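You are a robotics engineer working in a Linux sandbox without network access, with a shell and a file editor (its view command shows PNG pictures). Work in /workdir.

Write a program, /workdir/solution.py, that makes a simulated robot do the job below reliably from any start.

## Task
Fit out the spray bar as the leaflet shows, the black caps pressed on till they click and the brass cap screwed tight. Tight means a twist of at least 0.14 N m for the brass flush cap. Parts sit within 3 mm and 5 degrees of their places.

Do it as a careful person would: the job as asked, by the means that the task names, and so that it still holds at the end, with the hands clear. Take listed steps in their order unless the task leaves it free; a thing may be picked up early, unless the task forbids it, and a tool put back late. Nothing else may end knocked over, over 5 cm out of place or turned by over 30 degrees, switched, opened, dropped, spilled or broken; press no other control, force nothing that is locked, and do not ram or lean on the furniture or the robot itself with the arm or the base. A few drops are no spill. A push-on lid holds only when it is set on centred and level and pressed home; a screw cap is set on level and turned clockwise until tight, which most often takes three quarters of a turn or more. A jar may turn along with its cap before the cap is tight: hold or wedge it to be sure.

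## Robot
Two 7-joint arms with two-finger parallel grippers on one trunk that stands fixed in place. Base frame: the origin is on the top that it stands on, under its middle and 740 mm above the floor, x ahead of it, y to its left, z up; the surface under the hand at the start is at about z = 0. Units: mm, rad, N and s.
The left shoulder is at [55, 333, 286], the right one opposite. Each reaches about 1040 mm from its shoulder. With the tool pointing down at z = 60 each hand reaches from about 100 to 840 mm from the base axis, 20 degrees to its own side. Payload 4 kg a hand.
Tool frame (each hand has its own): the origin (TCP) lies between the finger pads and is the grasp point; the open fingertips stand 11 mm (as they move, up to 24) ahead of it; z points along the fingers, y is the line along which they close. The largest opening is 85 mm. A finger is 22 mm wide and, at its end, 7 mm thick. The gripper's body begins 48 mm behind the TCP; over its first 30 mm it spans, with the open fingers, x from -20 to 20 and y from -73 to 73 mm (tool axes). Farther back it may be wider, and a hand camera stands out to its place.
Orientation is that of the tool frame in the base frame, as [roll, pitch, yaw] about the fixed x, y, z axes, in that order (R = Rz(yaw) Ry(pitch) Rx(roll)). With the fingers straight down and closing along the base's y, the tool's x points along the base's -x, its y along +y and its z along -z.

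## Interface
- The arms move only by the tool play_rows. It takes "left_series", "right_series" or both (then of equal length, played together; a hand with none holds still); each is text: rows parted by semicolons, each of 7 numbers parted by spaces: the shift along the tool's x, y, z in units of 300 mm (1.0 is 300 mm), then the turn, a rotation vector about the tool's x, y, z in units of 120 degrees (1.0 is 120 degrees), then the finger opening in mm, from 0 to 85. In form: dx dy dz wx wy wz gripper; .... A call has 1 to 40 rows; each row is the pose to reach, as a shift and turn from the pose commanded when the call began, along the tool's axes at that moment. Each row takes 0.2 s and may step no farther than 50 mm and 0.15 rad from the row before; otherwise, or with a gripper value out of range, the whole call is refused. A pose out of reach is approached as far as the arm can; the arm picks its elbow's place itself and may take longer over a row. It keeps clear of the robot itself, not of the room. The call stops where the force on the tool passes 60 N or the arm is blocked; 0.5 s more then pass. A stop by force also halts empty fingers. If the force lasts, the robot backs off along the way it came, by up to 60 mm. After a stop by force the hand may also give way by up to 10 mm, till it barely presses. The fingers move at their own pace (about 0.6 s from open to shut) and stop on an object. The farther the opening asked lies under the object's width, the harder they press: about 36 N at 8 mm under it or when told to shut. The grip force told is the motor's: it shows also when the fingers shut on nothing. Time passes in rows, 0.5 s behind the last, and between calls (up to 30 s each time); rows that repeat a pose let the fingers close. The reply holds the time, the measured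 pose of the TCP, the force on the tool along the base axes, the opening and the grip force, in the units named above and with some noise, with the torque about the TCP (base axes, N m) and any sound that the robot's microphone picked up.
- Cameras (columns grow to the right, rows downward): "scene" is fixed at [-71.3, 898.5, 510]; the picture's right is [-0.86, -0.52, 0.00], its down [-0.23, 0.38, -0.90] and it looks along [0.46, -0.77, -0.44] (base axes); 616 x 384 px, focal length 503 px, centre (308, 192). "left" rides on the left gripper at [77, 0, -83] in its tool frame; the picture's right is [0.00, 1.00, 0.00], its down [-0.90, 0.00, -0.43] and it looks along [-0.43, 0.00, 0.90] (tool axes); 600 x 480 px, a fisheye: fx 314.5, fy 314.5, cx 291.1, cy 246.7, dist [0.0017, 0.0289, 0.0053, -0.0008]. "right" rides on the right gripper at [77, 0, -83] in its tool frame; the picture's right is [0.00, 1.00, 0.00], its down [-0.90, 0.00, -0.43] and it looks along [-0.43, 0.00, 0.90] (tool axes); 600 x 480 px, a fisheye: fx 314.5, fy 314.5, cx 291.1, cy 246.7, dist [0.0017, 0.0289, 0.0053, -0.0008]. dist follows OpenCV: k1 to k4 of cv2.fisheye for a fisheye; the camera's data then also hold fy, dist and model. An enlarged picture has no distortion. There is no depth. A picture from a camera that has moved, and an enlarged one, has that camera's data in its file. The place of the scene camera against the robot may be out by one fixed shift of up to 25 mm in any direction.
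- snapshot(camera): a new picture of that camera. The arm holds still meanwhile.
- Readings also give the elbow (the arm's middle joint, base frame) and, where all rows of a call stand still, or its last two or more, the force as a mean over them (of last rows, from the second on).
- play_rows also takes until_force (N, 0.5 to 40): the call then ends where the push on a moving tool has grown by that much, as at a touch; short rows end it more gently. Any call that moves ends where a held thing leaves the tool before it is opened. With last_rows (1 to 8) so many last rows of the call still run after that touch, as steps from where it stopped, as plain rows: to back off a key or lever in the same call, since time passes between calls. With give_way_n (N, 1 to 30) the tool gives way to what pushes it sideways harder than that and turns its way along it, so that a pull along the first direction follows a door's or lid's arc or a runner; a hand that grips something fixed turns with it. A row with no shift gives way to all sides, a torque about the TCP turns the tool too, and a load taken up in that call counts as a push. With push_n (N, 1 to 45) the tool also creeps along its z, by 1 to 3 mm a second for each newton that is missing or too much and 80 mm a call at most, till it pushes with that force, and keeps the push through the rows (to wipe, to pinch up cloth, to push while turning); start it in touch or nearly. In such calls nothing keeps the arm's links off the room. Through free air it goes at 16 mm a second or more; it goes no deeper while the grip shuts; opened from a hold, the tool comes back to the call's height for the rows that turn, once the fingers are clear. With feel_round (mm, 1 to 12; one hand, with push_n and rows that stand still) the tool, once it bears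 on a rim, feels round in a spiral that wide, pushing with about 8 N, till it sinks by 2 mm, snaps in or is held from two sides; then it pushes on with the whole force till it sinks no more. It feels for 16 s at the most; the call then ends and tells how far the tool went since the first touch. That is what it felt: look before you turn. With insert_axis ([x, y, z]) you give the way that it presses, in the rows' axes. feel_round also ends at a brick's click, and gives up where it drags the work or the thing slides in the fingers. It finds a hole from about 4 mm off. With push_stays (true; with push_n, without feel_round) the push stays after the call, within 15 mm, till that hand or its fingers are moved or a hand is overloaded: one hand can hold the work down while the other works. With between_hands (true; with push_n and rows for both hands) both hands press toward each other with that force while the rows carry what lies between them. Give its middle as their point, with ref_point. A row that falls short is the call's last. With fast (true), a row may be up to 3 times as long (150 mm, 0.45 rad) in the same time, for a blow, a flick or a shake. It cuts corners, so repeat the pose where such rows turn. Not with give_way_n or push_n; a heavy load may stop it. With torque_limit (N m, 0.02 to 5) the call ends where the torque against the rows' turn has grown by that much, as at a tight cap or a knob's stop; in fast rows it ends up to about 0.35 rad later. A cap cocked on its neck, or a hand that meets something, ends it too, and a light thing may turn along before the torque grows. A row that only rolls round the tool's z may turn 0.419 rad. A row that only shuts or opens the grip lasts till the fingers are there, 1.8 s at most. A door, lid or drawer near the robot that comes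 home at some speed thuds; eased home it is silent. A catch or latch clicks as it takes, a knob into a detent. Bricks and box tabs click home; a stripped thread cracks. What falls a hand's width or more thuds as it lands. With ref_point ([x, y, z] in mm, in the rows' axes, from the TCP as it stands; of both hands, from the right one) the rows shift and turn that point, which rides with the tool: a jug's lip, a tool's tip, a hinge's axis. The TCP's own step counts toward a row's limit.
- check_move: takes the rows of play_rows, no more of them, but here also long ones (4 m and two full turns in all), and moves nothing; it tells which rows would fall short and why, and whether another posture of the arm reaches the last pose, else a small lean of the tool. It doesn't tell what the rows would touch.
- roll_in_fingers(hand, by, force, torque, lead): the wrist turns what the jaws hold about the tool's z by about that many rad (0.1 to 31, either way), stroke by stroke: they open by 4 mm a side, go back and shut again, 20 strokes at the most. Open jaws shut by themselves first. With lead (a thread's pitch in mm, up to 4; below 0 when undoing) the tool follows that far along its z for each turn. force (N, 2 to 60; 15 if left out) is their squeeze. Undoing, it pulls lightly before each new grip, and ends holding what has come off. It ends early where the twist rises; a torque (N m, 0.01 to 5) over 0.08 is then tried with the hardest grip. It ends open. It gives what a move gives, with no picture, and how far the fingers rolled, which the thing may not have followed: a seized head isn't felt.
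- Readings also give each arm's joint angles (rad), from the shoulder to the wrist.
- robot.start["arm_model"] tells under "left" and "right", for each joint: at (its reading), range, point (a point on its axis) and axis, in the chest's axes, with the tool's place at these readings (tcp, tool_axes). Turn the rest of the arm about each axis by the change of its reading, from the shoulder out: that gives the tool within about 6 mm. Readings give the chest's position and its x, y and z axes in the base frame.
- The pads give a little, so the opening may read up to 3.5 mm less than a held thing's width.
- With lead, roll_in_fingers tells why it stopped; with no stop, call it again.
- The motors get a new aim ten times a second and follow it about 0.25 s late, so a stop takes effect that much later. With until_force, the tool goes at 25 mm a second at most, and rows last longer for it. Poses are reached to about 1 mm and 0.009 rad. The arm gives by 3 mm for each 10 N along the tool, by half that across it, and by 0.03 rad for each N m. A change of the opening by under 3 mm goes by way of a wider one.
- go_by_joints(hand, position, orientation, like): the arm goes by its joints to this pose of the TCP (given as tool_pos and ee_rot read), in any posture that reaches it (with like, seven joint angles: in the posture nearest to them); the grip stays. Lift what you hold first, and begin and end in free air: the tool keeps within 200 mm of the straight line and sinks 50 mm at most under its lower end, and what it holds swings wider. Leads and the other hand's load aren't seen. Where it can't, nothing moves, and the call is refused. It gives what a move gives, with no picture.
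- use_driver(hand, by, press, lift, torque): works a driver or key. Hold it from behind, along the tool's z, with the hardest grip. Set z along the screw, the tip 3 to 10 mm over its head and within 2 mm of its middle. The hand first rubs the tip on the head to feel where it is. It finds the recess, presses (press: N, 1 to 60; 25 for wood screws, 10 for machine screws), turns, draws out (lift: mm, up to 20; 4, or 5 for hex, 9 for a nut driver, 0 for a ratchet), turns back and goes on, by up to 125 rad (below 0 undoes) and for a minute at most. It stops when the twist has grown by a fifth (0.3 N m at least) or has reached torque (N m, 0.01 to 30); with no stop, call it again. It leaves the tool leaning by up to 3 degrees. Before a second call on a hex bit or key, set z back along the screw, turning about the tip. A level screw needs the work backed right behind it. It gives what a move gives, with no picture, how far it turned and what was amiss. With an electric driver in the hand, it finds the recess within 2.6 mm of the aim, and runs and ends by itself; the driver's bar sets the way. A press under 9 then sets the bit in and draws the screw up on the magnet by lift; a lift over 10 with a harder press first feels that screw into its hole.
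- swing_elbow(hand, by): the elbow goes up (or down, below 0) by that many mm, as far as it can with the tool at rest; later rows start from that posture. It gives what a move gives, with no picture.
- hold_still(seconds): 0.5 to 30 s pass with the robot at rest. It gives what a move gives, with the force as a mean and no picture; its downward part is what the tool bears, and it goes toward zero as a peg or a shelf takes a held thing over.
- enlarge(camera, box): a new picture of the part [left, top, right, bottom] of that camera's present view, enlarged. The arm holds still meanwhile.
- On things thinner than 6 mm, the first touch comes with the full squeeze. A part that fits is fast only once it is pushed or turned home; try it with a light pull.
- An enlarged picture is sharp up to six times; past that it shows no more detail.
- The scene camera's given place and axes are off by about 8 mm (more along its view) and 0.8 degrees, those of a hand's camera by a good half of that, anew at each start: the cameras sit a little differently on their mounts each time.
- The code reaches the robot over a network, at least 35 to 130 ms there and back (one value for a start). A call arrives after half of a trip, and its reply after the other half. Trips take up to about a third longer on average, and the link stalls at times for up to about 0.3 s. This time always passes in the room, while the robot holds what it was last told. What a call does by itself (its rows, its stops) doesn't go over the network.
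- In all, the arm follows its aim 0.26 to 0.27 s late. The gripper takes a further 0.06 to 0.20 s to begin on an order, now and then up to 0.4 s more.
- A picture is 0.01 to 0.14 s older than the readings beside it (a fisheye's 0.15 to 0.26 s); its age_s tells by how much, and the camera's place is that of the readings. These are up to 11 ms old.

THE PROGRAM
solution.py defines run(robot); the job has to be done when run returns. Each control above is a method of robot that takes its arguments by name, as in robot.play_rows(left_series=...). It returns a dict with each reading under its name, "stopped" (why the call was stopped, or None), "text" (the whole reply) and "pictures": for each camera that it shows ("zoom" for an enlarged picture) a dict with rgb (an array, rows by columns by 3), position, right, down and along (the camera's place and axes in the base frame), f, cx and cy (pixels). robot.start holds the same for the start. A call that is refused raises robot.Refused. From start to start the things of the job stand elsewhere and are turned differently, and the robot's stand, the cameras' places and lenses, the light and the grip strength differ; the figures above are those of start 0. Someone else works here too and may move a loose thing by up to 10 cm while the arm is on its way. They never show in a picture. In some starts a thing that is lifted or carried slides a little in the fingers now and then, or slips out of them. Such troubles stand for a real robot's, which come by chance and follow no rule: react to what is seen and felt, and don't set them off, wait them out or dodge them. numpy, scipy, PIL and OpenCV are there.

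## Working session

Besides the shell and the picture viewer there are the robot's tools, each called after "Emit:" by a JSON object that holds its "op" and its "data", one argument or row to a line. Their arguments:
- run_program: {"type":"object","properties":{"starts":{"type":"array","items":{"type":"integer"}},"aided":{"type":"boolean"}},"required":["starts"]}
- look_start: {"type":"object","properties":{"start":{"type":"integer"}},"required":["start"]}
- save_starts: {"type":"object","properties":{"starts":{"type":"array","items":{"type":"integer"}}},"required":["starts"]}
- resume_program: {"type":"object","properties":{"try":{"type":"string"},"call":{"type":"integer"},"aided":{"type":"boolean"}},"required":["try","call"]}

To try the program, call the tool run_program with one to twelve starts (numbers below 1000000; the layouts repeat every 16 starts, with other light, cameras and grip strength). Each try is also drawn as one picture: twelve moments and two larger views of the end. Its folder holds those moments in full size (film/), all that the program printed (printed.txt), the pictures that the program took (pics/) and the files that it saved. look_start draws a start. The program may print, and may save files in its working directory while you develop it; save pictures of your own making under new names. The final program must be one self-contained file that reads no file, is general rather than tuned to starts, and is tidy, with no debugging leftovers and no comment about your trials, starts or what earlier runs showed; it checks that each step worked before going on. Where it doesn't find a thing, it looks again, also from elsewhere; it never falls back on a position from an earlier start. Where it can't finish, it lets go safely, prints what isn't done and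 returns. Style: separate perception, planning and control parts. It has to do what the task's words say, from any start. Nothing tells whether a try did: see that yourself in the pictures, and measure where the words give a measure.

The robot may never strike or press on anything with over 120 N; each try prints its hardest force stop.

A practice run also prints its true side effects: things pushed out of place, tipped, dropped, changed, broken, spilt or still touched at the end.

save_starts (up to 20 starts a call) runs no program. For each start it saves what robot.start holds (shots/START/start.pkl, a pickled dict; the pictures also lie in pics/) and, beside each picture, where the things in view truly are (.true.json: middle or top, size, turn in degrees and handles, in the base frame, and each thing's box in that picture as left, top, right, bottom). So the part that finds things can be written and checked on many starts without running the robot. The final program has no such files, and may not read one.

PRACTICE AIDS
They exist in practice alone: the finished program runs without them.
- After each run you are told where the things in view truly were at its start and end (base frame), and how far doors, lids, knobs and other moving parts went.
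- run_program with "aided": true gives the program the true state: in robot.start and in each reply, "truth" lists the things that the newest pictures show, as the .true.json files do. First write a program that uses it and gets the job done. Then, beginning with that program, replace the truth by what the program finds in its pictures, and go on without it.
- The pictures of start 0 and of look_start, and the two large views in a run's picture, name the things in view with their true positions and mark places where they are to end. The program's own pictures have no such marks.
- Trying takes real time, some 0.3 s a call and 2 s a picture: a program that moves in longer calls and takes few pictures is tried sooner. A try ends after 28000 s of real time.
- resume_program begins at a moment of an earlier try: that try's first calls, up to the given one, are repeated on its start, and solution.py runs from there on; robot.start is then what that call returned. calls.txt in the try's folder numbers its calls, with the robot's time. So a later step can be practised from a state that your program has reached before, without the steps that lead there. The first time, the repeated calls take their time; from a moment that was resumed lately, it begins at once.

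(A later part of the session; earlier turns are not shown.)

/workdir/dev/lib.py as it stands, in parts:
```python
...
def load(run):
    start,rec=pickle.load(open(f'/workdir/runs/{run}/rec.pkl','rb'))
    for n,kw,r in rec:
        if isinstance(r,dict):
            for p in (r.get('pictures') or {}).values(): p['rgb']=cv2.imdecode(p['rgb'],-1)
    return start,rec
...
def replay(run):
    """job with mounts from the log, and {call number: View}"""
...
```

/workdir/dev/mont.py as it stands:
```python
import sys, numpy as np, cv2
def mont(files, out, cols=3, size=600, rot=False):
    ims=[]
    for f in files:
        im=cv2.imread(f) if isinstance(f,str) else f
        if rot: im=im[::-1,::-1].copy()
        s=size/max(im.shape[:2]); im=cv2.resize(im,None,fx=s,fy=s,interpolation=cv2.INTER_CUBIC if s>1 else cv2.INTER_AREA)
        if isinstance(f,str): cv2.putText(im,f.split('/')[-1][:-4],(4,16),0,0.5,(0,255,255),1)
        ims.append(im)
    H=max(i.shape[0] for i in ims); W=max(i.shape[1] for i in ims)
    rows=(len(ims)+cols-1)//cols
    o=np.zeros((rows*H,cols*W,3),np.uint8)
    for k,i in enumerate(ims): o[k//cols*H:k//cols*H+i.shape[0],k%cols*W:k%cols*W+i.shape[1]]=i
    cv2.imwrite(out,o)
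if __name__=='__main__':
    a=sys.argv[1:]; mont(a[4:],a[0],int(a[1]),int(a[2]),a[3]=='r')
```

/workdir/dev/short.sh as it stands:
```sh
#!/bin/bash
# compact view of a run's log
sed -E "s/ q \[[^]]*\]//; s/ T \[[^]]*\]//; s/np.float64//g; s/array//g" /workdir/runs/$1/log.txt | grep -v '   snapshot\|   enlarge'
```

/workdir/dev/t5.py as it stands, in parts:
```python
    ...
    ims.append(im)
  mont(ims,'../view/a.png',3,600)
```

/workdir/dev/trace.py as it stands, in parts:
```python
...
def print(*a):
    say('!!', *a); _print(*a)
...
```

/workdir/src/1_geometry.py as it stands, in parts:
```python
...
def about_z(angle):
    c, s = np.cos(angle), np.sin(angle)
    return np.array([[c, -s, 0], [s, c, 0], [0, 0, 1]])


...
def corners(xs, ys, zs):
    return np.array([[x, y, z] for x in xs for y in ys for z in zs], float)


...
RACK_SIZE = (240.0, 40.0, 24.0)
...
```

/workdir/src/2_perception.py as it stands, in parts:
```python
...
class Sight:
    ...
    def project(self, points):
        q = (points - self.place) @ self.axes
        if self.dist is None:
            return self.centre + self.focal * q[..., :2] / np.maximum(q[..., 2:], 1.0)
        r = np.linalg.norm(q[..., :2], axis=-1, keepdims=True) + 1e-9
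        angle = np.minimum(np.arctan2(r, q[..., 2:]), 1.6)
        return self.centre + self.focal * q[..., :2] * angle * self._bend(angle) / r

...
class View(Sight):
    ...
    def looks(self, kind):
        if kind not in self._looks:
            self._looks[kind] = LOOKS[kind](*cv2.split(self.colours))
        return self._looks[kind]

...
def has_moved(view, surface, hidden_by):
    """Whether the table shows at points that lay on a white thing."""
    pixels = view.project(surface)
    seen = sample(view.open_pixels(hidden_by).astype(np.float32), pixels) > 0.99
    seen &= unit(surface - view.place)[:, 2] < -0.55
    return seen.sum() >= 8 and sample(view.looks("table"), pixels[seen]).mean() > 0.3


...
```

```bash
cd /workdir; cat dev/lib.py; cat dev/t9.py; ls runs; dev/short.sh 010_start8 | sed -n 60,175p | cut -c1-230
```

```text
import glob,pickle,json,time,sys
for f in sorted(glob.glob('/workdir/src/*.py')): exec(compile(open(f).read(),f,'exec'))
from mont import mont
np.set_printoptions(precision=2,suppress=True,linewidth=170)
def draw(view,part,label='',crop=True,gain=1.3):
    c=view.project(part.middle); h=28*view.scale(part.middle); s=400/(2*h)
    M=np.array([[s,0,200-s*c[0]],[0,s,200-s*c[1]]])
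    im=cv2.convertScaleAbs(cv2.warpAffine(view.rgb[:,:,::-1].copy(),M,(400,400),flags=cv2.INTER_CUBIC),alpha=gain)
    e=part_edges(view,part,70)
    for p,o in zip(e.pixels,e.on_outline): cv2.circle(im,tuple(np.round((p@M[:,:2].T+M[:,2])*8).astype(int)),10,(255,0,255) if o else (255,255,0),-1,16,3)
    for i,l in enumerate(label.split('\n')): cv2.putText(im,l,(3,15+16*i),0,.5,(0,255,255),1)
    return im
def truth_of(i):
    T={}
    for c in ('scene','left','right'):
        for t in json.load(open(f'/workdir/shots/{i}/pics/000_{c}.true.json'))['things']: T[(t['name'],tuple(t['centre']))]=t
    return list(T.values())
KIND={'nozzle strainer':'strainer','red nozzle tip':'red tip','blue nozzle tip':'blue tip','yellow nozzle tip':'yellow tip','quick cap':'black cap','brass flush cap':'brass cap'}
def load(run):
    start,rec=pickle.load(open(f'/workdir/runs/{run}/rec.pkl','rb'))
    for n,kw,r in rec:
        if isinstance(r,dict):
            for p in (r.get('pictures') or {}).values(): p['rgb']=cv2.imdecode(p['rgb'],-1)
    return start,rec
def rot_of(r,h): return Rotation.from_euler('xyz',r[h+'_ee_rot']).as_matrix()
import re
class Fake:
    Refused=KeyError
    def __init__(s,start): s.start=start
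def replay(run):
    """job with mounts from the log, and {call number: View}"""
    start,rec=load(run); job=Job(Fake(start)); V={}
    for a in job.arms.values(): a.look_around(start)
    log=open(f'/workdir/runs/{run}/log.txt').read().split('\n'); h=None
    for l in log:
        m=re.search(r"enlarge \{'camera': '(\w+)'",l)
        if m: h=m.group(1)
        if l.strip().startswith('calibrate'):
            x=[float(v) for v in re.findall(r'-?\d+\.\d*',l.replace('float64',''))]
            job.arms[h].camera.mount=np.array(x[:6])/[1,1,1,1e3,1e3,1e3]; job.scene.bar=job.arms[h].bar=Bar(*x[6:9])
    for i,(n,kw,r) in enumerate(rec):
        if n=='snapshot': V[i+1]=job.arms[kw['camera']].look_around(r)
        elif n=='enlarge': V[i+1]=job.arms[kw['camera']]._view(r['pictures']['zoom'])
        elif isinstance(r,dict) and 'left_tool_pos' in r: job.arms['left'].readings.update(r)
    return job,V,log
def logged_fits(log,name='locate'):
    n=None
    for l in log:
        m=re.match(r'(\d+) +enlarge',l)
        if m: n=int(m.group(1))
        m=re.search(name+r' Fit\(part=([a-z ]+)\[(.*?)\]\[(.*?)\], quality=([\d.]+)',l)
        if m: yield n,Part(m.group(1),np.array(m.group(2).split(),float),np.array(m.group(3).split(),float)),float(m.group(4))
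from lib import *
# regress radius/height corrections of each profile node from parts standing on the table
data={}
for run in sys.argv[1:]:
    job,V,log=replay(run)
    for n,p,q in logged_fits(log):
        if q<0.6 or p.axis[2]<0.98 or abs(p.foot[2])>5.5: continue
        v=V[n]; p0=Part(p.kind,v.on_plane(v.project(p.middle),p.shape.length/2)*[1,1,0])
        p=refine([v],p0,resting_prior(p0,0.01,0.0005),(2,1,0.6))
        free=refine([v],p,resting_prior(p,5,0.0005),(1,0.6,0.6))
        data.setdefault(p.shape,[]).append((v,p,free.foot[2],np.linalg.norm(v.place-p.middle)))
for shape,D in data.items():
    nodes=np.unique(np.vstack([shape.profile,shape.rims]),axis=0); A=[];B=[];W=[]
    print(D[0][1].kind,len(D),'free z / dist %',np.array([100*d[2]/d[3] for d in D]).round(1))
    for j,(v,p,_,_) in enumerate(D):
        e=part_edges(v,p,140); sc=v.scale(p.middle); off,st=seek_edges(v,p.kind,e,0.8*sc)
        r=np.hypot(*e.local[:,:2].T); rad=unit(e.local*[1,1,0])
        d=lambda dl:((v.project(p.place(e.local+0.1*dl))-e.pixels)*e.across).sum(1)/0.1/sc
        k=np.linalg.norm((np.c_[r,e.local[:,2]][:,None]-nodes)*[3,1],axis=2).argmin(1)
        a=np.zeros((len(r),2*len(nodes)+2*len(D))); a[np.arange(len(r)),2*k]=d(rad); a[np.arange(len(r)),2*k+1]=d(UP)
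        a[:,2*len(nodes)+2*j]=d(np.array([1,0,0])); a[:,2*len(nodes)+2*j+1]=d(np.array([0,1,0]))
        A.append(a);B.append(off/sc);W.append(st)
    A=np.vstack(A);B=np.concatenate(B);W=np.concatenate(W); x=np.zeros(A.shape[1])
    for it in range(10):
        w=np.sqrt(W/(1+((A@x-B)/0.15)**2)); x=np.linalg.lstsq(np.vstack([A*w[:,None],np.diag([0.5,2]*len(nodes)+[0.01]*(2*len(D)))]),np.r_[B*w,np.zeros(A.shape[1])],rcond=None)[0]
    for k,nd in enumerate(nodes): print('   ',nd,'->',(nd+x[2*k:2*k+2]).round(2),int((np.abs(A[:,2*k])>0).sum()))
002_start8
003_start8
004_start7
005_start8
007_start12
007_start7
007_start8
008_start0
008_start12
008_start16
008_start7
009_start8
010_start8
< plan ('left', Grasp(hand='left', pose=[424.7 -21.2  40.3][90.  0.  0.], held=strainer[-0.   0.  44.1][ 0.  0. -1.], width=20, opening=34), Placing(pose=[314.4  11.3  88.5][450.   0.   0.], port=4)) 0.1s
84   t=111.6 play l 4  [426.6 -22.6  72.7] [89.9 -0.2 -0.1] F [0.0, -0.6, -0.5] w 33.7 0.2 
      locate Fit(part=strainer[425.2 -21.1  -0. ][ 0. -0.  1.], quality=0.8676097393035889) 0.2s
86   t=114.2 play l 8 {'until_force': 5} [426.2 -20.7  44.3] [89.9 -0.2 -0.2] F [-1.1, -0.2, 0.1] w 33.7 0.1 
87   t=115.3 play l 1  [426.2 -20.8  44.7] [89.9 -0.1 -0.2] F [-0.5, 0.0, 0.8] w 19.6 25.7 
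88   t=116.8 play l 4  [426.1 -20.2  94.3] [89.9 -0.2 -0.1] F [0.3, 1.2, -1.2] w 19.6 26.0 
90   t=118.6 play l 5  [314.9  11.5 117.9] [89.9 -0.1 -0.2] F [0.1, -0.3, -1.0] w 19.6 25.9 
      fit_held_part q 0.78 shift [-0.36  0.24  1.51] tilt [-0.01  0.01  0.  ] 0.1s
> seat (strainer[ 1.  -0.  45.1][-0.  0. -1.], Placing(pose=[314.4  12.   89.5][450.  -0.   0.], port=4), ([314.41,  11.32,  63.4 ]), ([-0.97,  0.22,  0.2 ]))
92   t=120.0 play l 2 {'until_force': 5} [314.6  11.5 110.6] [89.9 -0.2 -0.1] F [0.2, -0.1, -0.4] w 19.6 26.0 
93   t=120.9 play l 1 {'until_force': 5} [316.1  12.4 111. ] [90.4 -0.1  0.4] F [0.6, 0.4, 0.3] w 19.6 26.2 
94   t=121.8 play l 1 {'until_force': 5} [315.8  11.5 109.8] [89.8 -0.2 -0.2] F [-0.3, -0.1, -0.7] w 19.6 26.2 
95   t=124.3 play l 9 {'until_force': 9} [315.   11.4  88.9] [90.2 -0.1 -0.1] F [0.2, 0.7, 4.4] w 19.6 26.3 
  LETGO left strainer 4 foot-port [-0.3 -0.6 44. ] F [0.2 0.7 4.4] yaw 90 lean 0
96   t=125.4 play l 1  [315.1  11.4  87.6] [90.3 -0.1 -0.1] F [0.8, 0.0, 0.0] w 28.6 0.0 
97   t=126.7 play l 3  [314.7  13.8 137.9] [90.3  0.2  0.1] F [0.1, -0.4, 1.2] w 28.6 0.1 
      fit_on_port Fit(part=strainer[314.4  11.3  41.9][0.01 0.01 1.  ], quality=0.7432233095169067) 0.1s
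> examine (strainer[145.2 329.5   0. ][0. 0. 1.], 'left')
100   t=131.0 play l 16  [180.2 420.5 134.2] [70.  11.9 -0.2] F [0.6, -0.1, 0.7] w 50.3 0.0 
      locate Fit(part=strainer[145.4 329.4  -3.5][0.   0.01 1.  ], quality=0.8149325847625732) 0.2s
< plan ('left', Grasp(hand='left', pose=[151.6 325.2  40.9][145. -40.   0.], held=strainer[22.9  0.  38.8][-0.65 -0.   -0.76], width=20, opening=34), Placing(pose=[314.3  95.6  88.8][450. -40.   0.], port=2)) 1.6s
104   t=137.8 play l 14  [153.3 324.   79.1] [145.2 -40.2  -0. ] F [-0.1, -0.4, 0.0] w 34.6 0.0 
      locate Fit(part=strainer[146.6 329.5  -0. ][-0.  0.  1.], quality=0.8450330495834351) 0.2s
106   t=140.5 play l 8 {'until_force': 5} [150.4 326.   42.4] [145.1 -40.1   0.2] F [-1.0, -0.1, -0.3] w 34.6 0.1 
107   t=141.8 play l 1  [150.6 326.1  42.6] [144.9 -40.1   0.1] F [-0.5, 0.3, 1.2] w 19.1 25.4 
108   t=143.3 play l 4  [151.2 325.6  93.3] [144.9 -40.1   0.2] F [0.9, -0.4, 0.6] w 19.1 26.4 
110   t=146.1 play l 10  [315.5  96.4 116.8] [ 90.2 -39.9  -0.3] F [0.3, 0.3, 0.3] w 19.1 25.9 
      fit_held_part q 0.78 shift [-0.85  0.73  1.15] tilt [-0.   -0.01  0.  ] 0.1s
> seat (strainer[23.8 -0.  35.9][-0.64  0.   -0.76], Placing(pose=[314.3  98.1  87.1][450. -40.   0.], port=2), ([314.34, 103.32,  63.4 ]), ([-0.82,  0.15,  0.35]))
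112   t=147.6 play l 2 {'until_force': 5} [314.  100.2 107.9] [ 90.1 -40.   -0.2] F [0.4, -0.5, 0.6] w 19.1 26.3 
113   t=148.4 play l 1 {'until_force': 5} [315.3  97.5 108.2] [ 89.8 -40.5   0.4] F [0.2, -0.2, -0.4] w 19.1 26.2 
114   t=149.3 play l 1 {'until_force': 5} [315.4  98.6 108.2] [ 90.2 -40.   -0.2] F [0.4, -0.2, -0.7] w 19.1 25.9 
115   t=152.0 play l 9 {'until_force': 9} [315.2  97.8  89.2] [ 89.9 -40.    0.2] F [-0.3, -0.8, 0.6] w 19.1 25.8 {'stopped': "stopped in row 9 (left hand): the force on the tool changed by as much as was asked; the commanded pose
  LETGO left strainer 2 foot-port [-0.1 -0.5 46.8] F [-0.3 -0.8  0.6] yaw 90 lean -40
116   t=153.1 play l 1  [315.3  97.8  89.1] [ 89.9 -40.    0.2] F [0.3, -0.5, 0.8] w 29.0 0.1 
117   t=154.4 play l 3  [315.2  98.3 140.1] [ 89.9 -39.9   0.2] F [-0.1, 0.2, 0.5] w 29.0 0.0 
      fit_on_port Fit(part=strainer[314.4 103.3  44.1][0.01 0.01 1.  ], quality=0.6051631569862366) 0.1s
> examine (strainer[551.1 371.3   0. ][0. 0. 1.], 'left')
120   t=158.5 play l 15  [551.2 438.3 154.3] [89.9 -0.2  0.1] F [-0.3, 0.5, 0.1] w 50.5 0.1 
      locate Fit(part=strainer[550.7 371.8  -3.8][-0.  0.  1.], quality=0.931034505367279) 0.2s
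< plan ('left', Grasp(hand='left', pose=[550.7 375.5  41.9][270. -10.   0.], held=strainer[ 4.3  0.  45.7][-0.17  0.   -0.98], width=20, opening=34), Placing(pose=[314.3 199.1  90.2][270. -10.   0.], port=0)) 0.4s
124   t=165.7 play l 23  [538.9 383.9 154.5] [-104.6   -9.1    0.3] F [0.0, 0.1, 0.2] w 34.4 0.1 
125   t=167.7 play l 7  [551.9 375.1  75.7] [-90.3 -10.3  -0.1] F [-0.3, 0.3, 0.2] w 34.4 0.0 
      locate Fit(part=strainer[550.4 372.3  -0. ][-0.  0.  1.], quality=0.7957748174667358) 0.2s
127   t=170.4 play l 8 {'until_force': 5} [551.2 376.2  45.6] [-89.8  -9.8  -0.2] F [0.2, -0.2, -0.2] w 34.4 0.1 
128   t=171.7 play l 1  [551.3 376.2  45.9] [-89.8  -9.8  -0.1] F [-0.5, 0.5, 0.7] w 19.2 25.6 
129   t=173.2 play l 4  [551.3 376.6  97.1] [-89.8  -9.8  -0.1] F [-0.9, -0.3, 0.5] w 19.2 25.7 
131   t=176.8 play l 14  [312.1 199.7 118.5] [-90.2  -9.7  -0. ] F [-0.5, -0.5, -0.9] w 19.2 25.6 
      fit_held_part q 0.84 shift [-0.97  0.1   1.19] tilt [-0.01 -0.01  0.  ] 0.1s
> seat (strainer[ 3.8 -0.  46. ][-0.17  0.   -0.99], Placing(pose=[314.3 199.   90.3][270. -10.   0.], port=0), ([314.27, 195.32,  63.4 ]), ([-0.29, -0.03,  0.25]))
133   t=178.4 play l 2 {'until_force': 5} [315.5 199.9 111.5] [-89.7  -9.7  -0. ] F [-0.1, -0.6, -0.3] w 19.2 25.3 
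134   t=179.3 play l 1 {'until_force': 5} [315.  198.3 111.1] [-90.2 -10.    0.1] F [0.0, -0.3, 0.1] w 19.2 26.1 
135   t=180.2 play l 1 {'until_force': 5} [314.8 199.5 111.2] [-90.1  -9.9   0.1] F [-0.1, -0.6, 0.9] w 19.2 25.7 
136   t=182.9 play l 9 {'until_force': 9} [314.6 199.6  89.8] [-89.6  -9.5   0.1] F [0.5, -0.4, 0.6] w 19.2 25.6 {'stopped': "stopped in row 9 (left hand): the force on the tool changed by as much as was asked; the commanded pose 
  LETGO left strainer 0 foot-port [ 0.1  0.4 44.1] F [ 0.5 -0.4  0.6] yaw -90 lean -10
137   t=184.0 play l 1  [314.6 199.6  89.8] [-89.6  -9.5   0.1] F [0.2, 0.7, -0.7] w 29.3 0.0 
138   t=185.5 play l 4  [315.  199.  139.6] [-89.6  -9.4   0.2] F [0.4, 0.3, 0.7] w 29.3 0.0 
      fit_on_port Fit(part=strainer[314.3 195.3  42.5][-0.01 -0.02  1.  ], quality=0.7667220830917358) 0.1s
> examine (strainer[557.2 468.6   0. ][0. 0. 1.], 'left')
141   t=188.4 play l 9  [557.8 398.6 152.5] [-89.5  -0.2  -0.4] F [-0.4, -0.3, -0.1] w 50.5 0.0 
      locate Fit(part=strainer[556.6 468.   -4. ][-0. -0.  1.], quality=0.931034505367279) 0.2s
< plan ('left', Grasp(hand='left', pose=[556.6 468.   40.1][-90.   0.   0.], held=strainer[ 0.   0.  44.1][-0. -0. -1.], width=20, opening=34), Placing(pose=[314.3 149.3  88.5][270.  -0.   0.], port=1)) 0.1s
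145   t=192.1 play l 4  [560.4 468.   75.4] [-89.8  -0.2   0.2] F [0.4, -0.2, 0.6] w 34.5 0.0 
      locate Fit(part=strainer[556.6 468.7  -0. ][-0.  0.  1.], quality=0.8445842266082764) 0.2s
< plan ('left', Grasp(hand='left', pose=[556.6 468.7  44.1][-90.   0.   0.], held=strainer[-0.   0.  44.1][ 0. -0. -1.], width=20, opening=34), Placing(pose=[314.3 149.3  88.5][270.   0.   0.], port=1)) 0.1s
148   t=193.8 play l 2  [556.5 469.6  78.4] [-89.8   0.3   0.2] F [0.0, -0.7, 1.2] w 34.5 0.0 
      locate Fit(part=strainer[556.5 468.5  -0. ][-0.  0.  1.], quality=0.833106517791748) 0.2s
150   t=196.5 play l 8 {'until_force': 5} [555.7 469.   43.7] [-89.8  -0.2  -0.3] F [-0.1, 0.4, 0.0] w 34.5 0.1 
151   t=197.8 play l 1  [555.9 469.   43.9] [-89.8  -0.2  -0.3] F [0.5, -0.7, 1.2] w 19.4 25.8 
152   t=199.2 play l 4  [555.5 468.6  94. ] [-89.8  -0.2  -0.3] F [0.0, 0.2, -0.6] w 19.4 25.7 
154   t=202.2 play l 11  [314.4 154.  114.3] [-89.8  -0.3  -0.3] F [-1.0, 0.4, -0.1] w 19.4 26.1 
      fit_held_part q 0.81 shift [-0.22  0.33  2.15] tilt [-0.01 -0.    0.  ] 0.1s
> seat (strainer[ 0.1 -0.  44.1][-0.  0. -1.], Placing(pose=[314.3 149.6  88.5][270.  -0.   0.], port=1), ([314.3 , 149.32,  63.4 ]), ([ 0.04,  0.28, -0.3 ]))
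156   t=203.6 play l 2 {'until_force': 5} [314.9 147.7 111.1] [-90.3  -0.2   0.2] F [-0.1, -0.4, -0.3] w 19.4 25.6 
157   t=204.5 play l 1 {'until_force': 5} [314.8 147.8 111. ] [-89.7  -0.2   0.2] F [-1.0, -0.6, -0.6] w 19.4 25.9 
158   t=205.4 play l 1 {'until_force': 5} [314.8 148.8 111. ] [-90.2  -0.2  -0.3] F [-0.6, 0.2, -0.4] w 19.4 25.6 
159   t=208.1 play l 10 {'until_force': 9} [314.5 149.4  88.2] [-89.6   0.    0.3] F [2.0, 4.9, 4.3] w 19.4 25.1 
  LETGO left strainer 1 foot-port [ 0.4  0.5 43.8] F [2.  4.9 4.3] yaw -90 lean 0
160   t=210.1 play l 1  [314.4 149.5  88.2] [-89.5   0.    0.3] F [0.1, -0.5, -0.1] w 29.1 0.0 
161   t=211.3 play l 3  [312.7 148.5 136.2] [-89.5   0.    0.3] F [0.2, -0.5, -1.0] w 29.1 0.1 
      fit_on_port Fit(part=strainer[314.3 149.3  42.4][-0.01 -0.02  1.  ], quality=0.756552517414093) 0.1s
> examine (blue tip[ 274.4 -227.5    0. ][0. 0. 1.], 'right')
164   t=217.0 play l 23  [368.3 418.6 359.3] [104.1   0.    0.1] F [0.6, 0.3, -0.4] w 29.1 0.0 
165   t=218.3 play l 3  [371.3 444.  379.4] [90.   0.2 -0. ] F [0.7, -0.6, 0.8] w 29.1 0.0 
167   t=220.8 play r 8  [ 274.  -296.6  153.1] [-90.1   0.1   0. ] F [-0.9, 0.6, 0.6] w 49.9 0.1 
      locate Fit(part=blue tip[ 273.7 -229.4   -3.6][-0. -0.  1.], quality=0.9962738156318665) 0.1s
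< plan ('right', Grasp(hand='right', pose=[ 274.6 -226.1   33.1][255. -10.   0.], held=blue tip[ 2.9  0.  36.8][-0.18 -0.   -0.98], width=13.0, opening=27.0), Placing(pose=[315.   61.5 103.9][270. -10.   0.], port=3)) 0.3s
171   t=224.6 play r 4  [ 274.2 -227.8   67.2] [-105.1  -10.3   -0. ] F [-0.2, 0.5, -0.1] w 27.4 0.0 
      locate Fit(part=blue tip[ 274.1 -228.4   -0. ][0. 0. 1.], quality=0.9132647514343262) 0.2s
173   t=227.3 play r 8 {'until_force': 5} [ 275.3 -226.2   37.8] [-105.    -9.8   -0.1] F [0.1, -0.5, 0.1] w 27.4 0.0 
174   t=228.6 play r 1  [ 275.3 -226.2   37.9] [-105.    -9.8   -0.1] F [0.5, 0.4, 0.4] w 12.7 25.9 
175   t=230.1 play r 4  [ 274.  -226.5   89.4] [-105.1   -9.8   -0.1] F [0.3, -0.2, 0.0] w 12.7 25.9 
177   t=232.7 play r 9  [316.3  61.3 120. ] [-90.3 -10.   -0. ] F [0.0, 0.3, 0.1] w 12.7 25.9 
      fit_held_part q 0.99 shift [-3.13  0.11  2.89] tilt [ 0.02 -0.   -0.  ] 0.1s
> seat (blue tip[ 0.3 -0.  40.4][-0.15 -0.   -0.99], Placing(pose=[315.   60.9 104.7][270. -10.   0.], port=3), ([314.99,  57.92,  63.4 ]), ([ 0.37,  0.5 , -0.39]))
179   t=233.9 play r 1 {'until_force': 5} [314.2  62.6 117.1] [-89.8  -8.4   0. ] F [-0.6, -0.2, 0.1] w 12.7 26.0 
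180   t=234.8 play r 1 {'until_force': 5} [314.3  62.8 116. ] [-90.4  -8.4  -0. ] F [1.0, 0.2, 0.6] w 12.7 25.8 
181   t=235.6 play r 1 {'until_force': 5} [314.3  62.8 115.8] [-89.8  -8.5  -0. ] F [0.9, 0.2, -0.4] w 12.7 25.6 
182   t=237.5 play r 5 {'until_force': 9} [315.1  64.7 111.1] [-90.3  -9.    0. ] F [-0.8, -0.4, 1.6] w 12.7 25.4 {'stopped': "stopped in row 5 (right hand): the force on the tool changed by as much as was asked; the commanded pos
  LETGO right blue tip 3 foot-port [ 0.5  1.3 70.8] F [-0.8 -0.4  1.6] yaw -90 lean -9
183   t=239.1 play r 1  [315.2  63.7 110.9] [-90.3  -9.    0. ] F [0.8, -0.1, 0.2] w 22.0 0.0 
184   t=240.4 play r 3  [313.9  64.1 160.7] [-90.3  -8.8   0.1] F [-0.1, -0.5, -0.2] w 22.0 0.0 
      fit_on_port Fit(part=blue tip[314.9  57.9  66.1][-0.02  0.02  1.  ], quality=0.771847128868103) 0.1s
> examine (red tip[ 602.6 -143.4    0. ][0. 0. 1.], 'right')
187   t=244.1 play r 13  [ 601.6 -242.4  134.2] [-90.5  12.2   0. ] F [-0.1, 0.2, -0.1] w 50.2 0.0 
190   t=248.1 play r 13  [ 269.2 -611.6  340.3] [-118.5   -0.1    0.2] F [0.4, -0.2, -0.2] w 85.1 0.2 
193   t=250.5 play r 7  [ 269.7 -367.1  344.4] [-118.6    0.     0. ] F [0.1, -0.4, 0.3] w 85.1 0.0 
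196   t=252.9 play r 7  [ 270.8 -130.9  340. ] [-118.7    0.     0. ] F [-0.8, 0.1, 0.4] w 85.1 0.0 
199   t=255.7 play r 9  [ 372.8 -447.4  378.9] [-90.1   0.2  -0. ] F [-0.2, 1.0, 0.4] w 85.1 0.0 
201   t=257.8 play l 6  [271.8 610.4 338.5] [118.8   0.3  -0.1] F [0.1, -0.2, 0.4] w 85.1 0.1 
204   t=260.2 play l 7  [267.  367.2 338.4] [118.7  -0.2   0.1] F [0.0, 0.1, 0.2] w 85.1 0.0 
207   t=262.7 play l 7  [270.8 131.8 342.9] [118.4  -0.3   0.1] F [-0.1, 0.3, 0.5] w 85.1 0.1 
      find_leaflet [496.   100.    -1.54] 0.9s
      find_far_edge [741.88 107.6   -1.57] 0.7s
      find_racks [([ 430.  , -212.5 ,    1.57]), ([433.  , 379.5 ,   1.57])] 1.5s
< survey ([[-53.0, 728.0], [743.0, 728.0], [-55.0, -568.0], [741.0, -568.0]], [('black cap', 124, 269), ('black cap', 165, -227), ('black cap', 189, 89), ('black cap', 237, 190), ('black cap', 353, -74), ('blue tip', 345, -366), (
```

```bash
cd /workdir && cat > dev/txt.py <<'E'
from lib import *
start,rec=pickle.load(open(f'/workdir/runs/{sys.argv[1]}/rec.pkl','rb'))
for n in sys.argv[2:]:
    name,kw,r=rec[int(n)-1]
    print(n,name,{k:v for k,v in kw.items() if not k.endswith('series')}); print(r['text'] if isinstance(r,dict) else r); print()
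E
cd dev && python3 txt.py 010_start8 182 159; cd ..; dev/short.sh 010_start8 | sed -n 175,420p | grep -v "play . [0-9]*  \[" | cut -c1-260
```

```text
182 play_rows {'until_force': 9}
t: 237.5
left_tool_pos: [371.3, 444.3, 379.8]
left_ee_rot: [-3.14, -0.002, -1.569]
left_force: [-0.2, -0.1, -0.5]
left_wrist_torque: [-0.01, -0.02, 0.01]
left_grip_width: 29.1
left_grip_force: 0.0
left_joint angles: [-0.105, 0.035, 0.267, 1.59, -0.012, 1.517, 1.941]
left_elbow: [74.4, 336.1, 706.5]
right_tool_pos: [315.1, 64.7, 111.1]
right_ee_rot: [-3.142, 0.157, 1.566]
right_force: [-0.8, -0.4, 1.6]
right_wrist_torque: [0.0, -0.01, 0.01]
right_grip_width: 12.7
right_grip_force: 25.4
right_joint angles: [0.846, 0.712, -0.328, 1.552, 0.321, 1.072, 0.272]
right_elbow: [246.7, -126.0, 605.3]
right joints allow a turn about the tool's z of: [4.538, -3.316]
chest position: [-0.0, 0.0, 285.7]
chest axes: [[1.0, 0.0, 0.0], [0.0, 1.0, 0.0], [0.0, 0.0, 1.0]]
stopped in row 5 (right hand): the force on the tool changed by as much as was asked; the commanded pose now lies on the row's line, as far along as the tool got

159 play_rows {'until_force': 9}
t: 208.1
left_tool_pos: [314.5, 149.4, 88.2]
left_ee_rot: [3.137, 0.0, 1.578]
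left_force: [2.0, 4.9, 4.3]
left_wrist_torque: [0.06, 0.0, -0.03]
left_grip_width: 19.4
left_grip_force: 25.1
left_joint angles: [0.614, 0.394, -0.002, 2.253, 0.009, 0.49, -2.201]
left_elbow: [195.0, 240.8, 670.8]
right_tool_pos: [369.8, -444.4, 378.9]
right_ee_rot: [3.142, -0.004, 1.567]
right_force: [-0.6, 0.2, -0.8]
right_wrist_torque: [0.01, -0.04, 0.01]
right_grip_width: 85.4
right_grip_force: 0.0
right_joint angles: [-0.686, 0.052, -0.344, 1.578, 0.014, 1.515, 1.909]
right_elbow: [72.9, -350.8, 703.4]
left joints allow a turn about the tool's z of: [6.283, -2.094]
chest position: [-0.0, 0.0, 285.7]
chest axes: [[1.0, 0.0, 0.0], [0.0, 1.0, 0.0], [0.0, 0.0, 1.0]]

< survey ([[-53.0, 728.0], [743.0, 728.0], [-55.0, -568.0], [741.0, -568.0]], [('black cap', 124, 269), ('black cap', 165, -227), ('black cap', 189, 89), ('black cap', 237, 190), ('black cap', 353, -74), ('blue tip', 345, -366), ('brass cap', 185, 27), ('brass
> examine (blue tip[ 345.2 -366.2    0. ][0. 0. 1.], 'right')
      locate Fit(part=blue tip[ 345.7 -368.8   -4. ][ 0. -0.  1.], quality=0.9673724174499512) 0.1s
< plan ('right', Grasp(hand='right', pose=[ 345.7 -368.8   31. ][-90.   0.   0.], held=blue tip[ 0.  0. 35.][-0.  0. -1.], width=13.0, opening=27.0), Placing(pose=[315.2 150.  102.2][270.  -0.   0.], port=1)) 0.2s
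      locate Fit(part=blue tip[ 345.8 -368.3   -0. ][ 0. -0.  1.], quality=0.8447977900505066) 0.2s
< plan ('right', Grasp(hand='right', pose=[ 345.8 -368.3   35. ][-90.   0.   0.], held=blue tip[ 0.  0. 35.][-0.  0. -1.], width=13.0, opening=27.0), Placing(pose=[315.2 149.9 102.2][270.  -0.   0.], port=1)) 0.3s
      locate Fit(part=blue tip[ 346.1 -368.5   -0. ][ 0. -0.  1.], quality=0.867633581161499) 0.3s
221   t=281.6 play r 8 {'until_force': 5} [ 343.8 -368.1   34.1] [-90.1   0.2   0. ] F [-0.1, 0.2, -0.4] w 26.9 0.0 
      fit_held_part q 0.96 shift [-2.49 -0.36  1.95] tilt [ 0.02 -0.    0.  ] 0.1s
> seat (blue tip[-1.3 -0.  33.7][ 0. -0. -1.], Placing(pose=[315.2 150.8 100.8][270.   0.   0.], port=1), ([315.18, 149.92,  63.4 ]), ([ 0.23,  0.42, -0.19]))
227   t=290.2 play r 2 {'until_force': 5} [316.8 149.  110.2] [-90.    0.2   0.1] F [-0.3, -0.1, -0.3] w 13.5 25.7 
228   t=291.2 play r 1 {'until_force': 5} [314.2 150.4 109.2] [-90.2   0.2  -0.1] F [-1.7, 0.8, 0.5] w 13.5 25.8 
229   t=292.1 play r 1 {'until_force': 5} [315.4 151.3 110.1] [-90.5   0.2  -0.4] F [0.0, 0.0, 0.4] w 13.5 26.0 
230   t=293.8 play r 5 {'until_force': 9} [314.7 150.5 100.7] [-90.    0.2   0.1] F [-0.5, -0.8, 4.0] w 13.5 25.7 
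  LETGO right blue tip 1 foot-port [-0.2 -0.2 66.8] F [-0.5 -0.8  4. ] yaw -90 lean 0
      fit_on_port Fit(part=blue tip[315.1 149.9  66.3][-0.01  0.01  1.  ], quality=0.7749422192573547) 0.1s
> examine (red tip[ 377.  -416.8    0. ][0. 0. 1.], 'right')
      locate Fit(part=red tip[ 377.9 -417.9   -3.7][ 0. -0.  1.], quality=0.9513958096504211) 0.1s
< plan ('right', Grasp(hand='right', pose=[ 377.9 -418.    31.4][-90.   0.   0.], held=red tip[ 0.  0. 35.][-0.  0. -1.], width=13.0, opening=27.0), Placing(pose=[314.9  11.9 102.2][270.  -0.   0.], port=4)) 0.2s
      locate Fit(part=red tip[ 378.1 -418.3   -0. ][0. 0. 1.], quality=0.8943971991539001) 0.2s
241   t=306.4 play r 8 {'until_force': 5} [ 378.9 -418.5   35.4] [-89.8   0.2   0. ] F [0.2, -0.6, -0.6] w 26.8 0.1 
      fit_held_part q 0.99 shift [-2.12 -0.33  2.16] tilt [0.02 0.   0.  ] 0.1s
> seat (red tip[-0.2 -0.  34.7][ 0.  0. -1.], Placing(pose=[314.9  12.1 102. ][270.   0.   0.], port=4), ([314.89,  11.92,  63.4 ]), ([ 0.04,  0.14, -0.38]))
247   t=313.8 play r 2 {'until_force': 5} [315.8  11.6 110.6] [-90.4  -0.1  -0. ] F [1.0, 0.6, 1.0] w 13.3 25.7 
248   t=314.7 play r 1 {'until_force': 5} [314.7  12.1 110.5] [-89.9   0.5  -0. ] F [-0.1, -0.7, 0.4] w 13.3 25.5 
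249   t=316.3 play r 5 {'until_force': 9} [314.6  11.8 101.5] [-90.4   0.    0. ] F [-1.2, -1.2, 6.5] w 13.3 25.6 
  LETGO right red tip 4 foot-port [-0.2 -0.2 66.4] F [-1.2 -1.2  6.5] yaw -90 lean 0
      fit_on_port Fit(part=red tip[314.8  11.9  65.9][-0.01 -0.    1.  ], quality=0.7679747343063354) 0.1s
> examine (red tip[ 602.6 -143.4    0. ][0. 0. 1.], 'right')
      find_leaflet [493.5  101.5   -1.54] 0.9s
      find_far_edge [742.41 108.2   -1.57] 0.6s
      find_racks [([ 436.  , -212.5 ,    1.56]), ([434.  , 376.5 ,   1.57])] 1.4s
< survey ([[-55.0, 730.0], [741.0, 732.0], [-52.0, -566.0], [744.0, -564.0]], [('black cap', 124, 269), ('black cap', 165, -227), ('black cap', 189, 89), ('black cap', 237, 190), ('black cap', 353, -74), ('brass cap', 185, 27), ('brass cap', 266, 94), ('red ti
> examine (brass cap[265.9  93.9   0. ][0. 0. 1.], 'left')
      locate Fit(part=yellow tip[265.3  94.3  -3.7][-0. -0.  1.], quality=0.9313855171203613) 0.2s
< plan ('left', Grasp(hand='left', pose=[265.3  94.3  31.4][367.   0.   0.], held=yellow tip[-0.  0. 35.][ 0.  0. -1.], width=13.0, opening=27.0), Placing(pose=[314.3 103.3 102.2][450.   0.   0.], port=2)) 0.3s
      locate Fit(part=yellow tip[264.6  94.   -0. ][-0. -0.  1.], quality=0.9380757808685303) 0.2s
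283   t=357.3 play l 8 {'until_force': 5} [265.9  93.8  35.7] [ 7.2  0.1 -0.3] F [0.7, 0.4, -0.7] w 27.1 0.1 
      fit_held_part q 1.00 shift [-1.77 -0.05  3.32] tilt [ 0.03 -0.    0.  ] 0.1s
> seat (yellow tip[-1.  -0.  39.6][ 0.03 -0.   -1.  ], Placing(pose=[314.3 104.2 103.3][450.   0.   0.], port=2), ([314.34, 103.32,  63.4 ]), ([-0.52,  0.07,  0.58]))
289   t=365.0 play l 1 {'until_force': 5} [315.2 103.7 115.1] [90.1  1.6  0. ] F [0.3, 0.0, -0.1] w 12.7 26.0 
290   t=365.9 play l 1 {'until_force': 5} [314.8 103.2 114.1] [90.1  1.6  0.1] F [0.6, 0.1, -0.4] w 12.7 26.2 
291   t=367.6 play l 5 {'until_force': 9} [314.5 103.9 104.5] [90.1  1.6  0.1] F [0.3, -1.0, -0.8] w 12.7 25.9 
  LETGO left yellow tip 2 foot-port [-0.4  0.6 65.5] F [ 0.3 -1.  -0.8] yaw 90 lean 2
      fit_on_port Fit(part=yellow tip[314.2 103.4  65.8][-0.01 -0.01  1.  ], quality=0.8200751543045044) 0.1s
> examine (red tip[ 602.1 -143.7    0. ][0. 0. 1.], 'right')
      locate Fit(part=red tip[ 603.4 -142.9   -4.5][-0.   -0.01  1.  ], quality=0.9231491684913635) 0.1s
< plan ('right', Grasp(hand='right', pose=[ 605.4 -150.3   33.2][105. -20.   0.], held=red tip[ 5.8  0.  38. ][-0.35 -0.   -0.94], width=13.0, opening=27.0), Placing(pose=[315.3 188.2 104.8][450. -20.   0.], port=0)) 1.2s
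      locate Fit(part=red tip[ 603.8 -144.1   -0. ][ 0. -0.  1.], quality=0.9614132046699524) 0.2s
< plan ('right', Grasp(hand='right', pose=[ 605.7 -151.3   37.2][105. -20.   0.], held=red tip[ 5.7  0.  37.5][-0.34 -0.   -0.94], width=13.0, opening=27.0), Placing(pose=[315.3 188.5 104.4][450. -20.   0.], port=0)) 0.9s
      locate Fit(part=red tip[ 603.4 -144.2   -0. ][ 0. -0.  1.], quality=0.9697207808494568) 0.2s
307   t=389.7 play r 8 {'until_force': 5} [ 606.2 -151.1   38.7] [105.4 -19.9  -0.2] F [-0.6, 1.0, 0.1] w 26.6 0.0 
      fit_held_part q 0.91 shift [-1.82 -0.38  4.25] tilt [ 0.01 -0.   -0.  ] 0.1s
> seat (red tip[ 5.   0.  42.7][-0.33 -0.   -0.94], Placing(pose=[315.3 189.3 105.7][450. -20.   0.], port=0), ([315.27, 195.92,  63.4 ]), ([ 0.17,  0.59, -0.16]))
313   t=399.0 play r 1 {'until_force': 5} [314.5 185.8 117.2] [ 89.7 -19.2  -0. ] F [0.3, -0.1, -0.7] w 13.0 26.0 
314   t=400.0 play r 1 {'until_force': 5} [315.6 186.8 118.8] [ 90.2 -19.3  -0.1] F [0.0, 0.2, 1.0] w 13.0 26.3 
315   t=400.8 play r 1 {'until_force': 5} [315.1 186.3 117.7] [ 89.7 -19.3  -0.1] F [0.0, -0.5, -0.1] w 13.0 26.3 
316   t=402.5 play r 5 {'until_force': 9} [315.4 186.6 112.7] [ 89.7 -19.1  -0.1] F [0.4, 0.3, 8.7] w 13.0 25.5 
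  LETGO right red tip 0 foot-port [ 0.4  0.5 70.6] F [0.4 0.3 8.7] yaw 90 lean -19
      fit_on_port Fit(part=red tip[315.2 195.9  65.6][-0.02  0.    1.  ], quality=0.0) 0.1s
!! Trying again: the red tip does not sit on port 1
> examine (red tip[315.2 195.9  65.6][-0.02  0.    1.  ], 'left')
      locate Fit(part=red tip[327.2 185.4  -0. ][-0.  0.  1.], quality=0.0) 0.4s
!! Trying again: what looked like a red tip is none
> examine (red tip[303.8 349.8   0. ][0. 0. 1.], 'left')
      locate Fit(part=red tip[301.6 341.4  12. ][ 0.18  0.95 -0.26], quality=0.8536850214004517) 0.2s
< plan ('left', Grasp(hand='left', pose=[306.4 366.2  27.7][79. 10.  0.], held=red tip[22.2  0.  19.9][-1.    0.    0.09], width=13.0, opening=27.0), Placing(pose=[180.  -87.1  27.7][90. 10.  0.], port=None)) 0.4s
      locate Fit(part=red tip[301.7 340.8  12. ][ 0.19  0.95 -0.26], quality=0.8987218737602234) 0.2s
340   t=429.6 play l 8 {'until_force': 5} [307.3 364.7  28.9] [78.7  9.6 -0. ] F [0.1, -0.1, -0.7] w 26.8 0.0 
> put_down 
345   t=440.0 play l 14 {'until_force': 3} [180.9 -87.5  28.3] [89.9  9.8  0. ] F [0.4, 0.7, 0.9] w 13.4 26.0 {'stopped': "stopped in row 14 (left hand): the force on the tool changed by as much as was asked; the commanded pose now lies on the row's line, as f
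  LETGO left red tip 5 foot-port [-133.9  -77.3   11.5] F [0.4 0.7 0.9] yaw 90 lean 10
> examine (red tip[ 180.5 -112.    11.5][ 0.    0.97 -0.26], 'left')
      locate Fit(part=red tip[ 179.6 -111.6    8.8][ 0.02  0.96 -0.27], quality=0.8859589695930481) 0.1s
!! Trying again: no way to take a red tip
> examine (red tip[ 179.6 -111.6    8.8][ 0.02  0.96 -0.27], 'left')
      locate Fit(part=red tip[ 179.7 -111.6    7.9][ 0.02  0.96 -0.27], quality=0.9014710187911987) 0.2s
!! Trying again: no way to take a red tip
> examine (red tip[ 179.7 -111.6    7.9][ 0.02  0.96 -0.27], 'left')
      locate Fit(part=red tip[ 179.7 -111.6    8.4][ 0.02  0.96 -0.27], quality=0.895777702331543) 0.1s
!! Trying again: no way to take a red tip
> examine (red tip[ 179.7 -111.6    8.4][ 0.02  0.96 -0.27], 'left')
      locate Fit(part=red tip[ 179.6 -111.5    8.7][ 0.02  0.96 -0.27], quality=0.8971614837646484) 0.1s
!! Trying again: no way to take a red tip
> examine (red tip[ 179.6 -111.5    8.7][ 0.02  0.96 -0.27], 'left')
      locate Fit(part=red tip[ 179.8 -111.5    8.9][ 0.02  0.96 -0.28], quality=0.8804656267166138) 0.1s
!! Trying again: no way to take a red tip
> examine (red tip[ 179.8 -111.5    8.9][ 0.02  0.96 -0.28], 'left')
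      locate Fit(part=red tip[ 179.6 -111.5    8. ][ 0.02  0.96 -0.27], quality=0.8972590565681458) 0.2s
!! Trying again: no way to take a red tip
> examine (red tip[ 179.6 -111.5    8. ][ 0.02  0.96 -0.27], 'left')
      locate Fit(part=red tip[ 179.5 -111.5    7.6][ 0.02  0.96 -0.27], quality=0.9098949432373047) 0.2s
!! Trying again: no way to take a red tip
> examine (red tip[ 179.5 -111.5    7.6][ 0.02  0.96 -0.27], 'left')
      locate Fit(part=red tip[ 179.7 -111.4    8.6][ 0.02  0.96 -0.28], quality=0.8868458867073059) 0.2s
!! Trying again: no way to take a red tip
> examine (red tip[ 179.7 -111.4    8.6][ 0.02  0.96 -0.28], 'left')
      locate Fit(part=red tip[ 179.6 -111.5    8.7][ 0.02  0.96 -0.28], quality=0.8927386999130249) 0.1s
!! Trying again: no way to take a red tip
> examine (red tip[ 179.6 -111.5    8.7][ 0.02  0.96 -0.28], 'left')
      locate Fit(part=red tip[ 179.6 -111.7    9.2][ 0.02  0.96 -0.28], quality=0.8810597062110901) 0.1s
!! Trying again: no way to take a red tip
> examine (red tip[ 179.6 -111.7    9.2][ 0.02  0.96 -0.28], 'left')
      locate Fit(part=red tip[ 179.7 -111.7    8.9][ 0.02  0.96 -0.28], quality=0.8772321343421936) 0.2s
!! Trying again: no way to take a red tip
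> examine (red tip[ 179.7 -111.7    8.9][ 0.02  0.96 -0.28], 'left')
      locate Fit(part=red tip[ 179.6 -111.3    7.3][ 0.02  0.96 -0.27], quality=0.9084766507148743) 0.2s
!! Trying again: no way to take a red tip
> examine (red tip[ 179.6 -111.3    7.3][ 0.02  0.96 -0.27], 'left')
      locate Fit(part=red tip[ 179.6 -111.5    8.8][ 0.02  0.96 -0.28], quality=0.878915011882782) 0.2s
!! Trying again: no way to take a red tip
!! Stopping: too many attempts failed.
441   t=538.7 go_b l 1  [369.5 443.8 380. ] [90.1  0.1 -0.2] F [0.7, 0.2, 0.2] w 55.9 0.1 
!! Not done: red tip on port 1, black cap on port 1, black cap on port 2, black cap on port 3, black cap on port 4, black cap on port 5, brass cap on port 6, tightening the brass cap.
```

```bash
cd /workdir && python3 -c "
import json
d=json.load(open('shots/8/pics/000_scene.true.json'))
for t in d['things']: print(t)
print({k:v for k,v in d.items() if k!='things'})
" | cut -c1-300 | awk '!s[substr($0,1,25)]++'; ls runs/010_start8; cat runs/010_start8/printed.txt | tail -5 | cut -c1-600
```

```text
{'name': 'nozzle strainer', 'centre': [557.0, 468.0, 15.0], 'size': [20.0, 20.0, 29.0], 'yaw': 102.0, 'tilt': 0, 'foot_top_z': [0.0, 29.0], 'box': [132, 104, 142, 115]}
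{'name': 'red nozzle tip', 'centre': [378.0, -419.0, 13.0], 'size': [20.0, 20.0, 26.0], 'yaw': 29.0, 'tilt': 0, 'foot_top_z': [0.0, 26.0], 'box': [495, 177, 504, 186]}
{'name': 'blue nozzle tip', 'centre': [346.0, -370.0, 13.0], 'size': [20.0, 20.0, 26.0], 'yaw': 4.0, 'tilt': 0, 'foot_top_z': [0.0, 26.0], 'box': [476, 189, 485, 198]}
{'name': 'yellow nozzle tip', 'centre': [266.0, 94.0, 13.0], 'size': [20.0, 20.0, 26.0], 'yaw': 152.0, 'tilt': 0, 'foot_top_z': [0.0, 26.0], 'box': [278, 219, 286, 228]}
{'name': 'quick cap', 'centre': [192.0, 89.0, 13.0], 'size': [30.0, 30.0, 26.0], 'yaw': -60.0, 'tilt': 0, 'foot_top_z': [0.0, 26.0], 'box': [276, 247, 290, 262]}
{'name': 'brass flush cap', 'centre': [184.0, 27.0, 11.0], 'size': [27.0, 27.0, 21.0], 'yaw': 157.0, 'tilt': 0, 'foot_top_z': [0.0, 21.0], 'box': [305, 251, 317, 265]}
{'time_s': 0.0}
calls.txt
film
film.png
log.txt
pics
printed.txt
rec.pkl
solution.py
Trying again: no way to take a red tip
Trying again: no way to take a red tip
Stopping: too many attempts failed.
Not done: red tip on port 1, black cap on port 1, black cap on port 2, black cap on port 3, black cap on port 4, black cap on port 5, brass cap on port 6, tightening the brass cap.
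sim 539 s, real 687 s, cpu 90 s, calls 441
```

```bash
cd /workdir/dev && cat > t10.py <<'E'
from lib import *
job,V,log=replay('010_start8')
v=V[188]; sc=job.scene
for l in log:
    if 'find_leaflet' in l or 'find_racks' in l: print(l)
sc.leaflet=np.array([496,100,-1.54]); sc.racks=[np.array([430,-212.5,1.57]),np.array([433,379.5,1.57])]
im=v.rgb[:,:,::-1].copy()
surfaces = [corners(np.linspace(-108, 108, 10), (-10, 10), (RACK_SIZE[2],)) @ about_z(a).T + [x, y, 0] for x, y, a in sc.racks]
x, y, a = sc.leaflet
surfaces.append(corners(np.linspace(-195, 195, 14), (12,), (20,)) @ about_z(a).T + [x, y, 0])
for s in surfaces:
    print(has_moved(v,s,[]))
    for p in v.project(s): cv2.circle(im,tuple(p.round().astype(int)),2,(0,0,255),-1)
cv2.imwrite('../view/a.png',np.hstack([im,cv2.cvtColor((v.looks('table')*255).astype(np.uint8),cv2.COLOR_GRAY2BGR)]))
E
python3 t10.py
```

```text
      find_leaflet [495.   104.5   -1.54] 0.7s
      find_leaflet [500.5   88.    -1.54] 1.0s
      find_leaflet [495.5  101.    -1.54] 0.9s
      find_racks [array([ 434.  , -212.5 ,    1.57]), array([434.  , 376.5 ,   1.57])] 1.5s
      find_leaflet [496.   100.    -1.54] 0.9s
      find_racks [array([ 430.  , -212.5 ,    1.57]), array([433.  , 379.5 ,   1.57])] 1.5s
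      find_leaflet [493.5  101.5   -1.54] 0.9s
      find_racks [array([ 436.  , -212.5 ,    1.56]), array([434.  , 376.5 ,   1.57])] 1.4s
True
False
False
```

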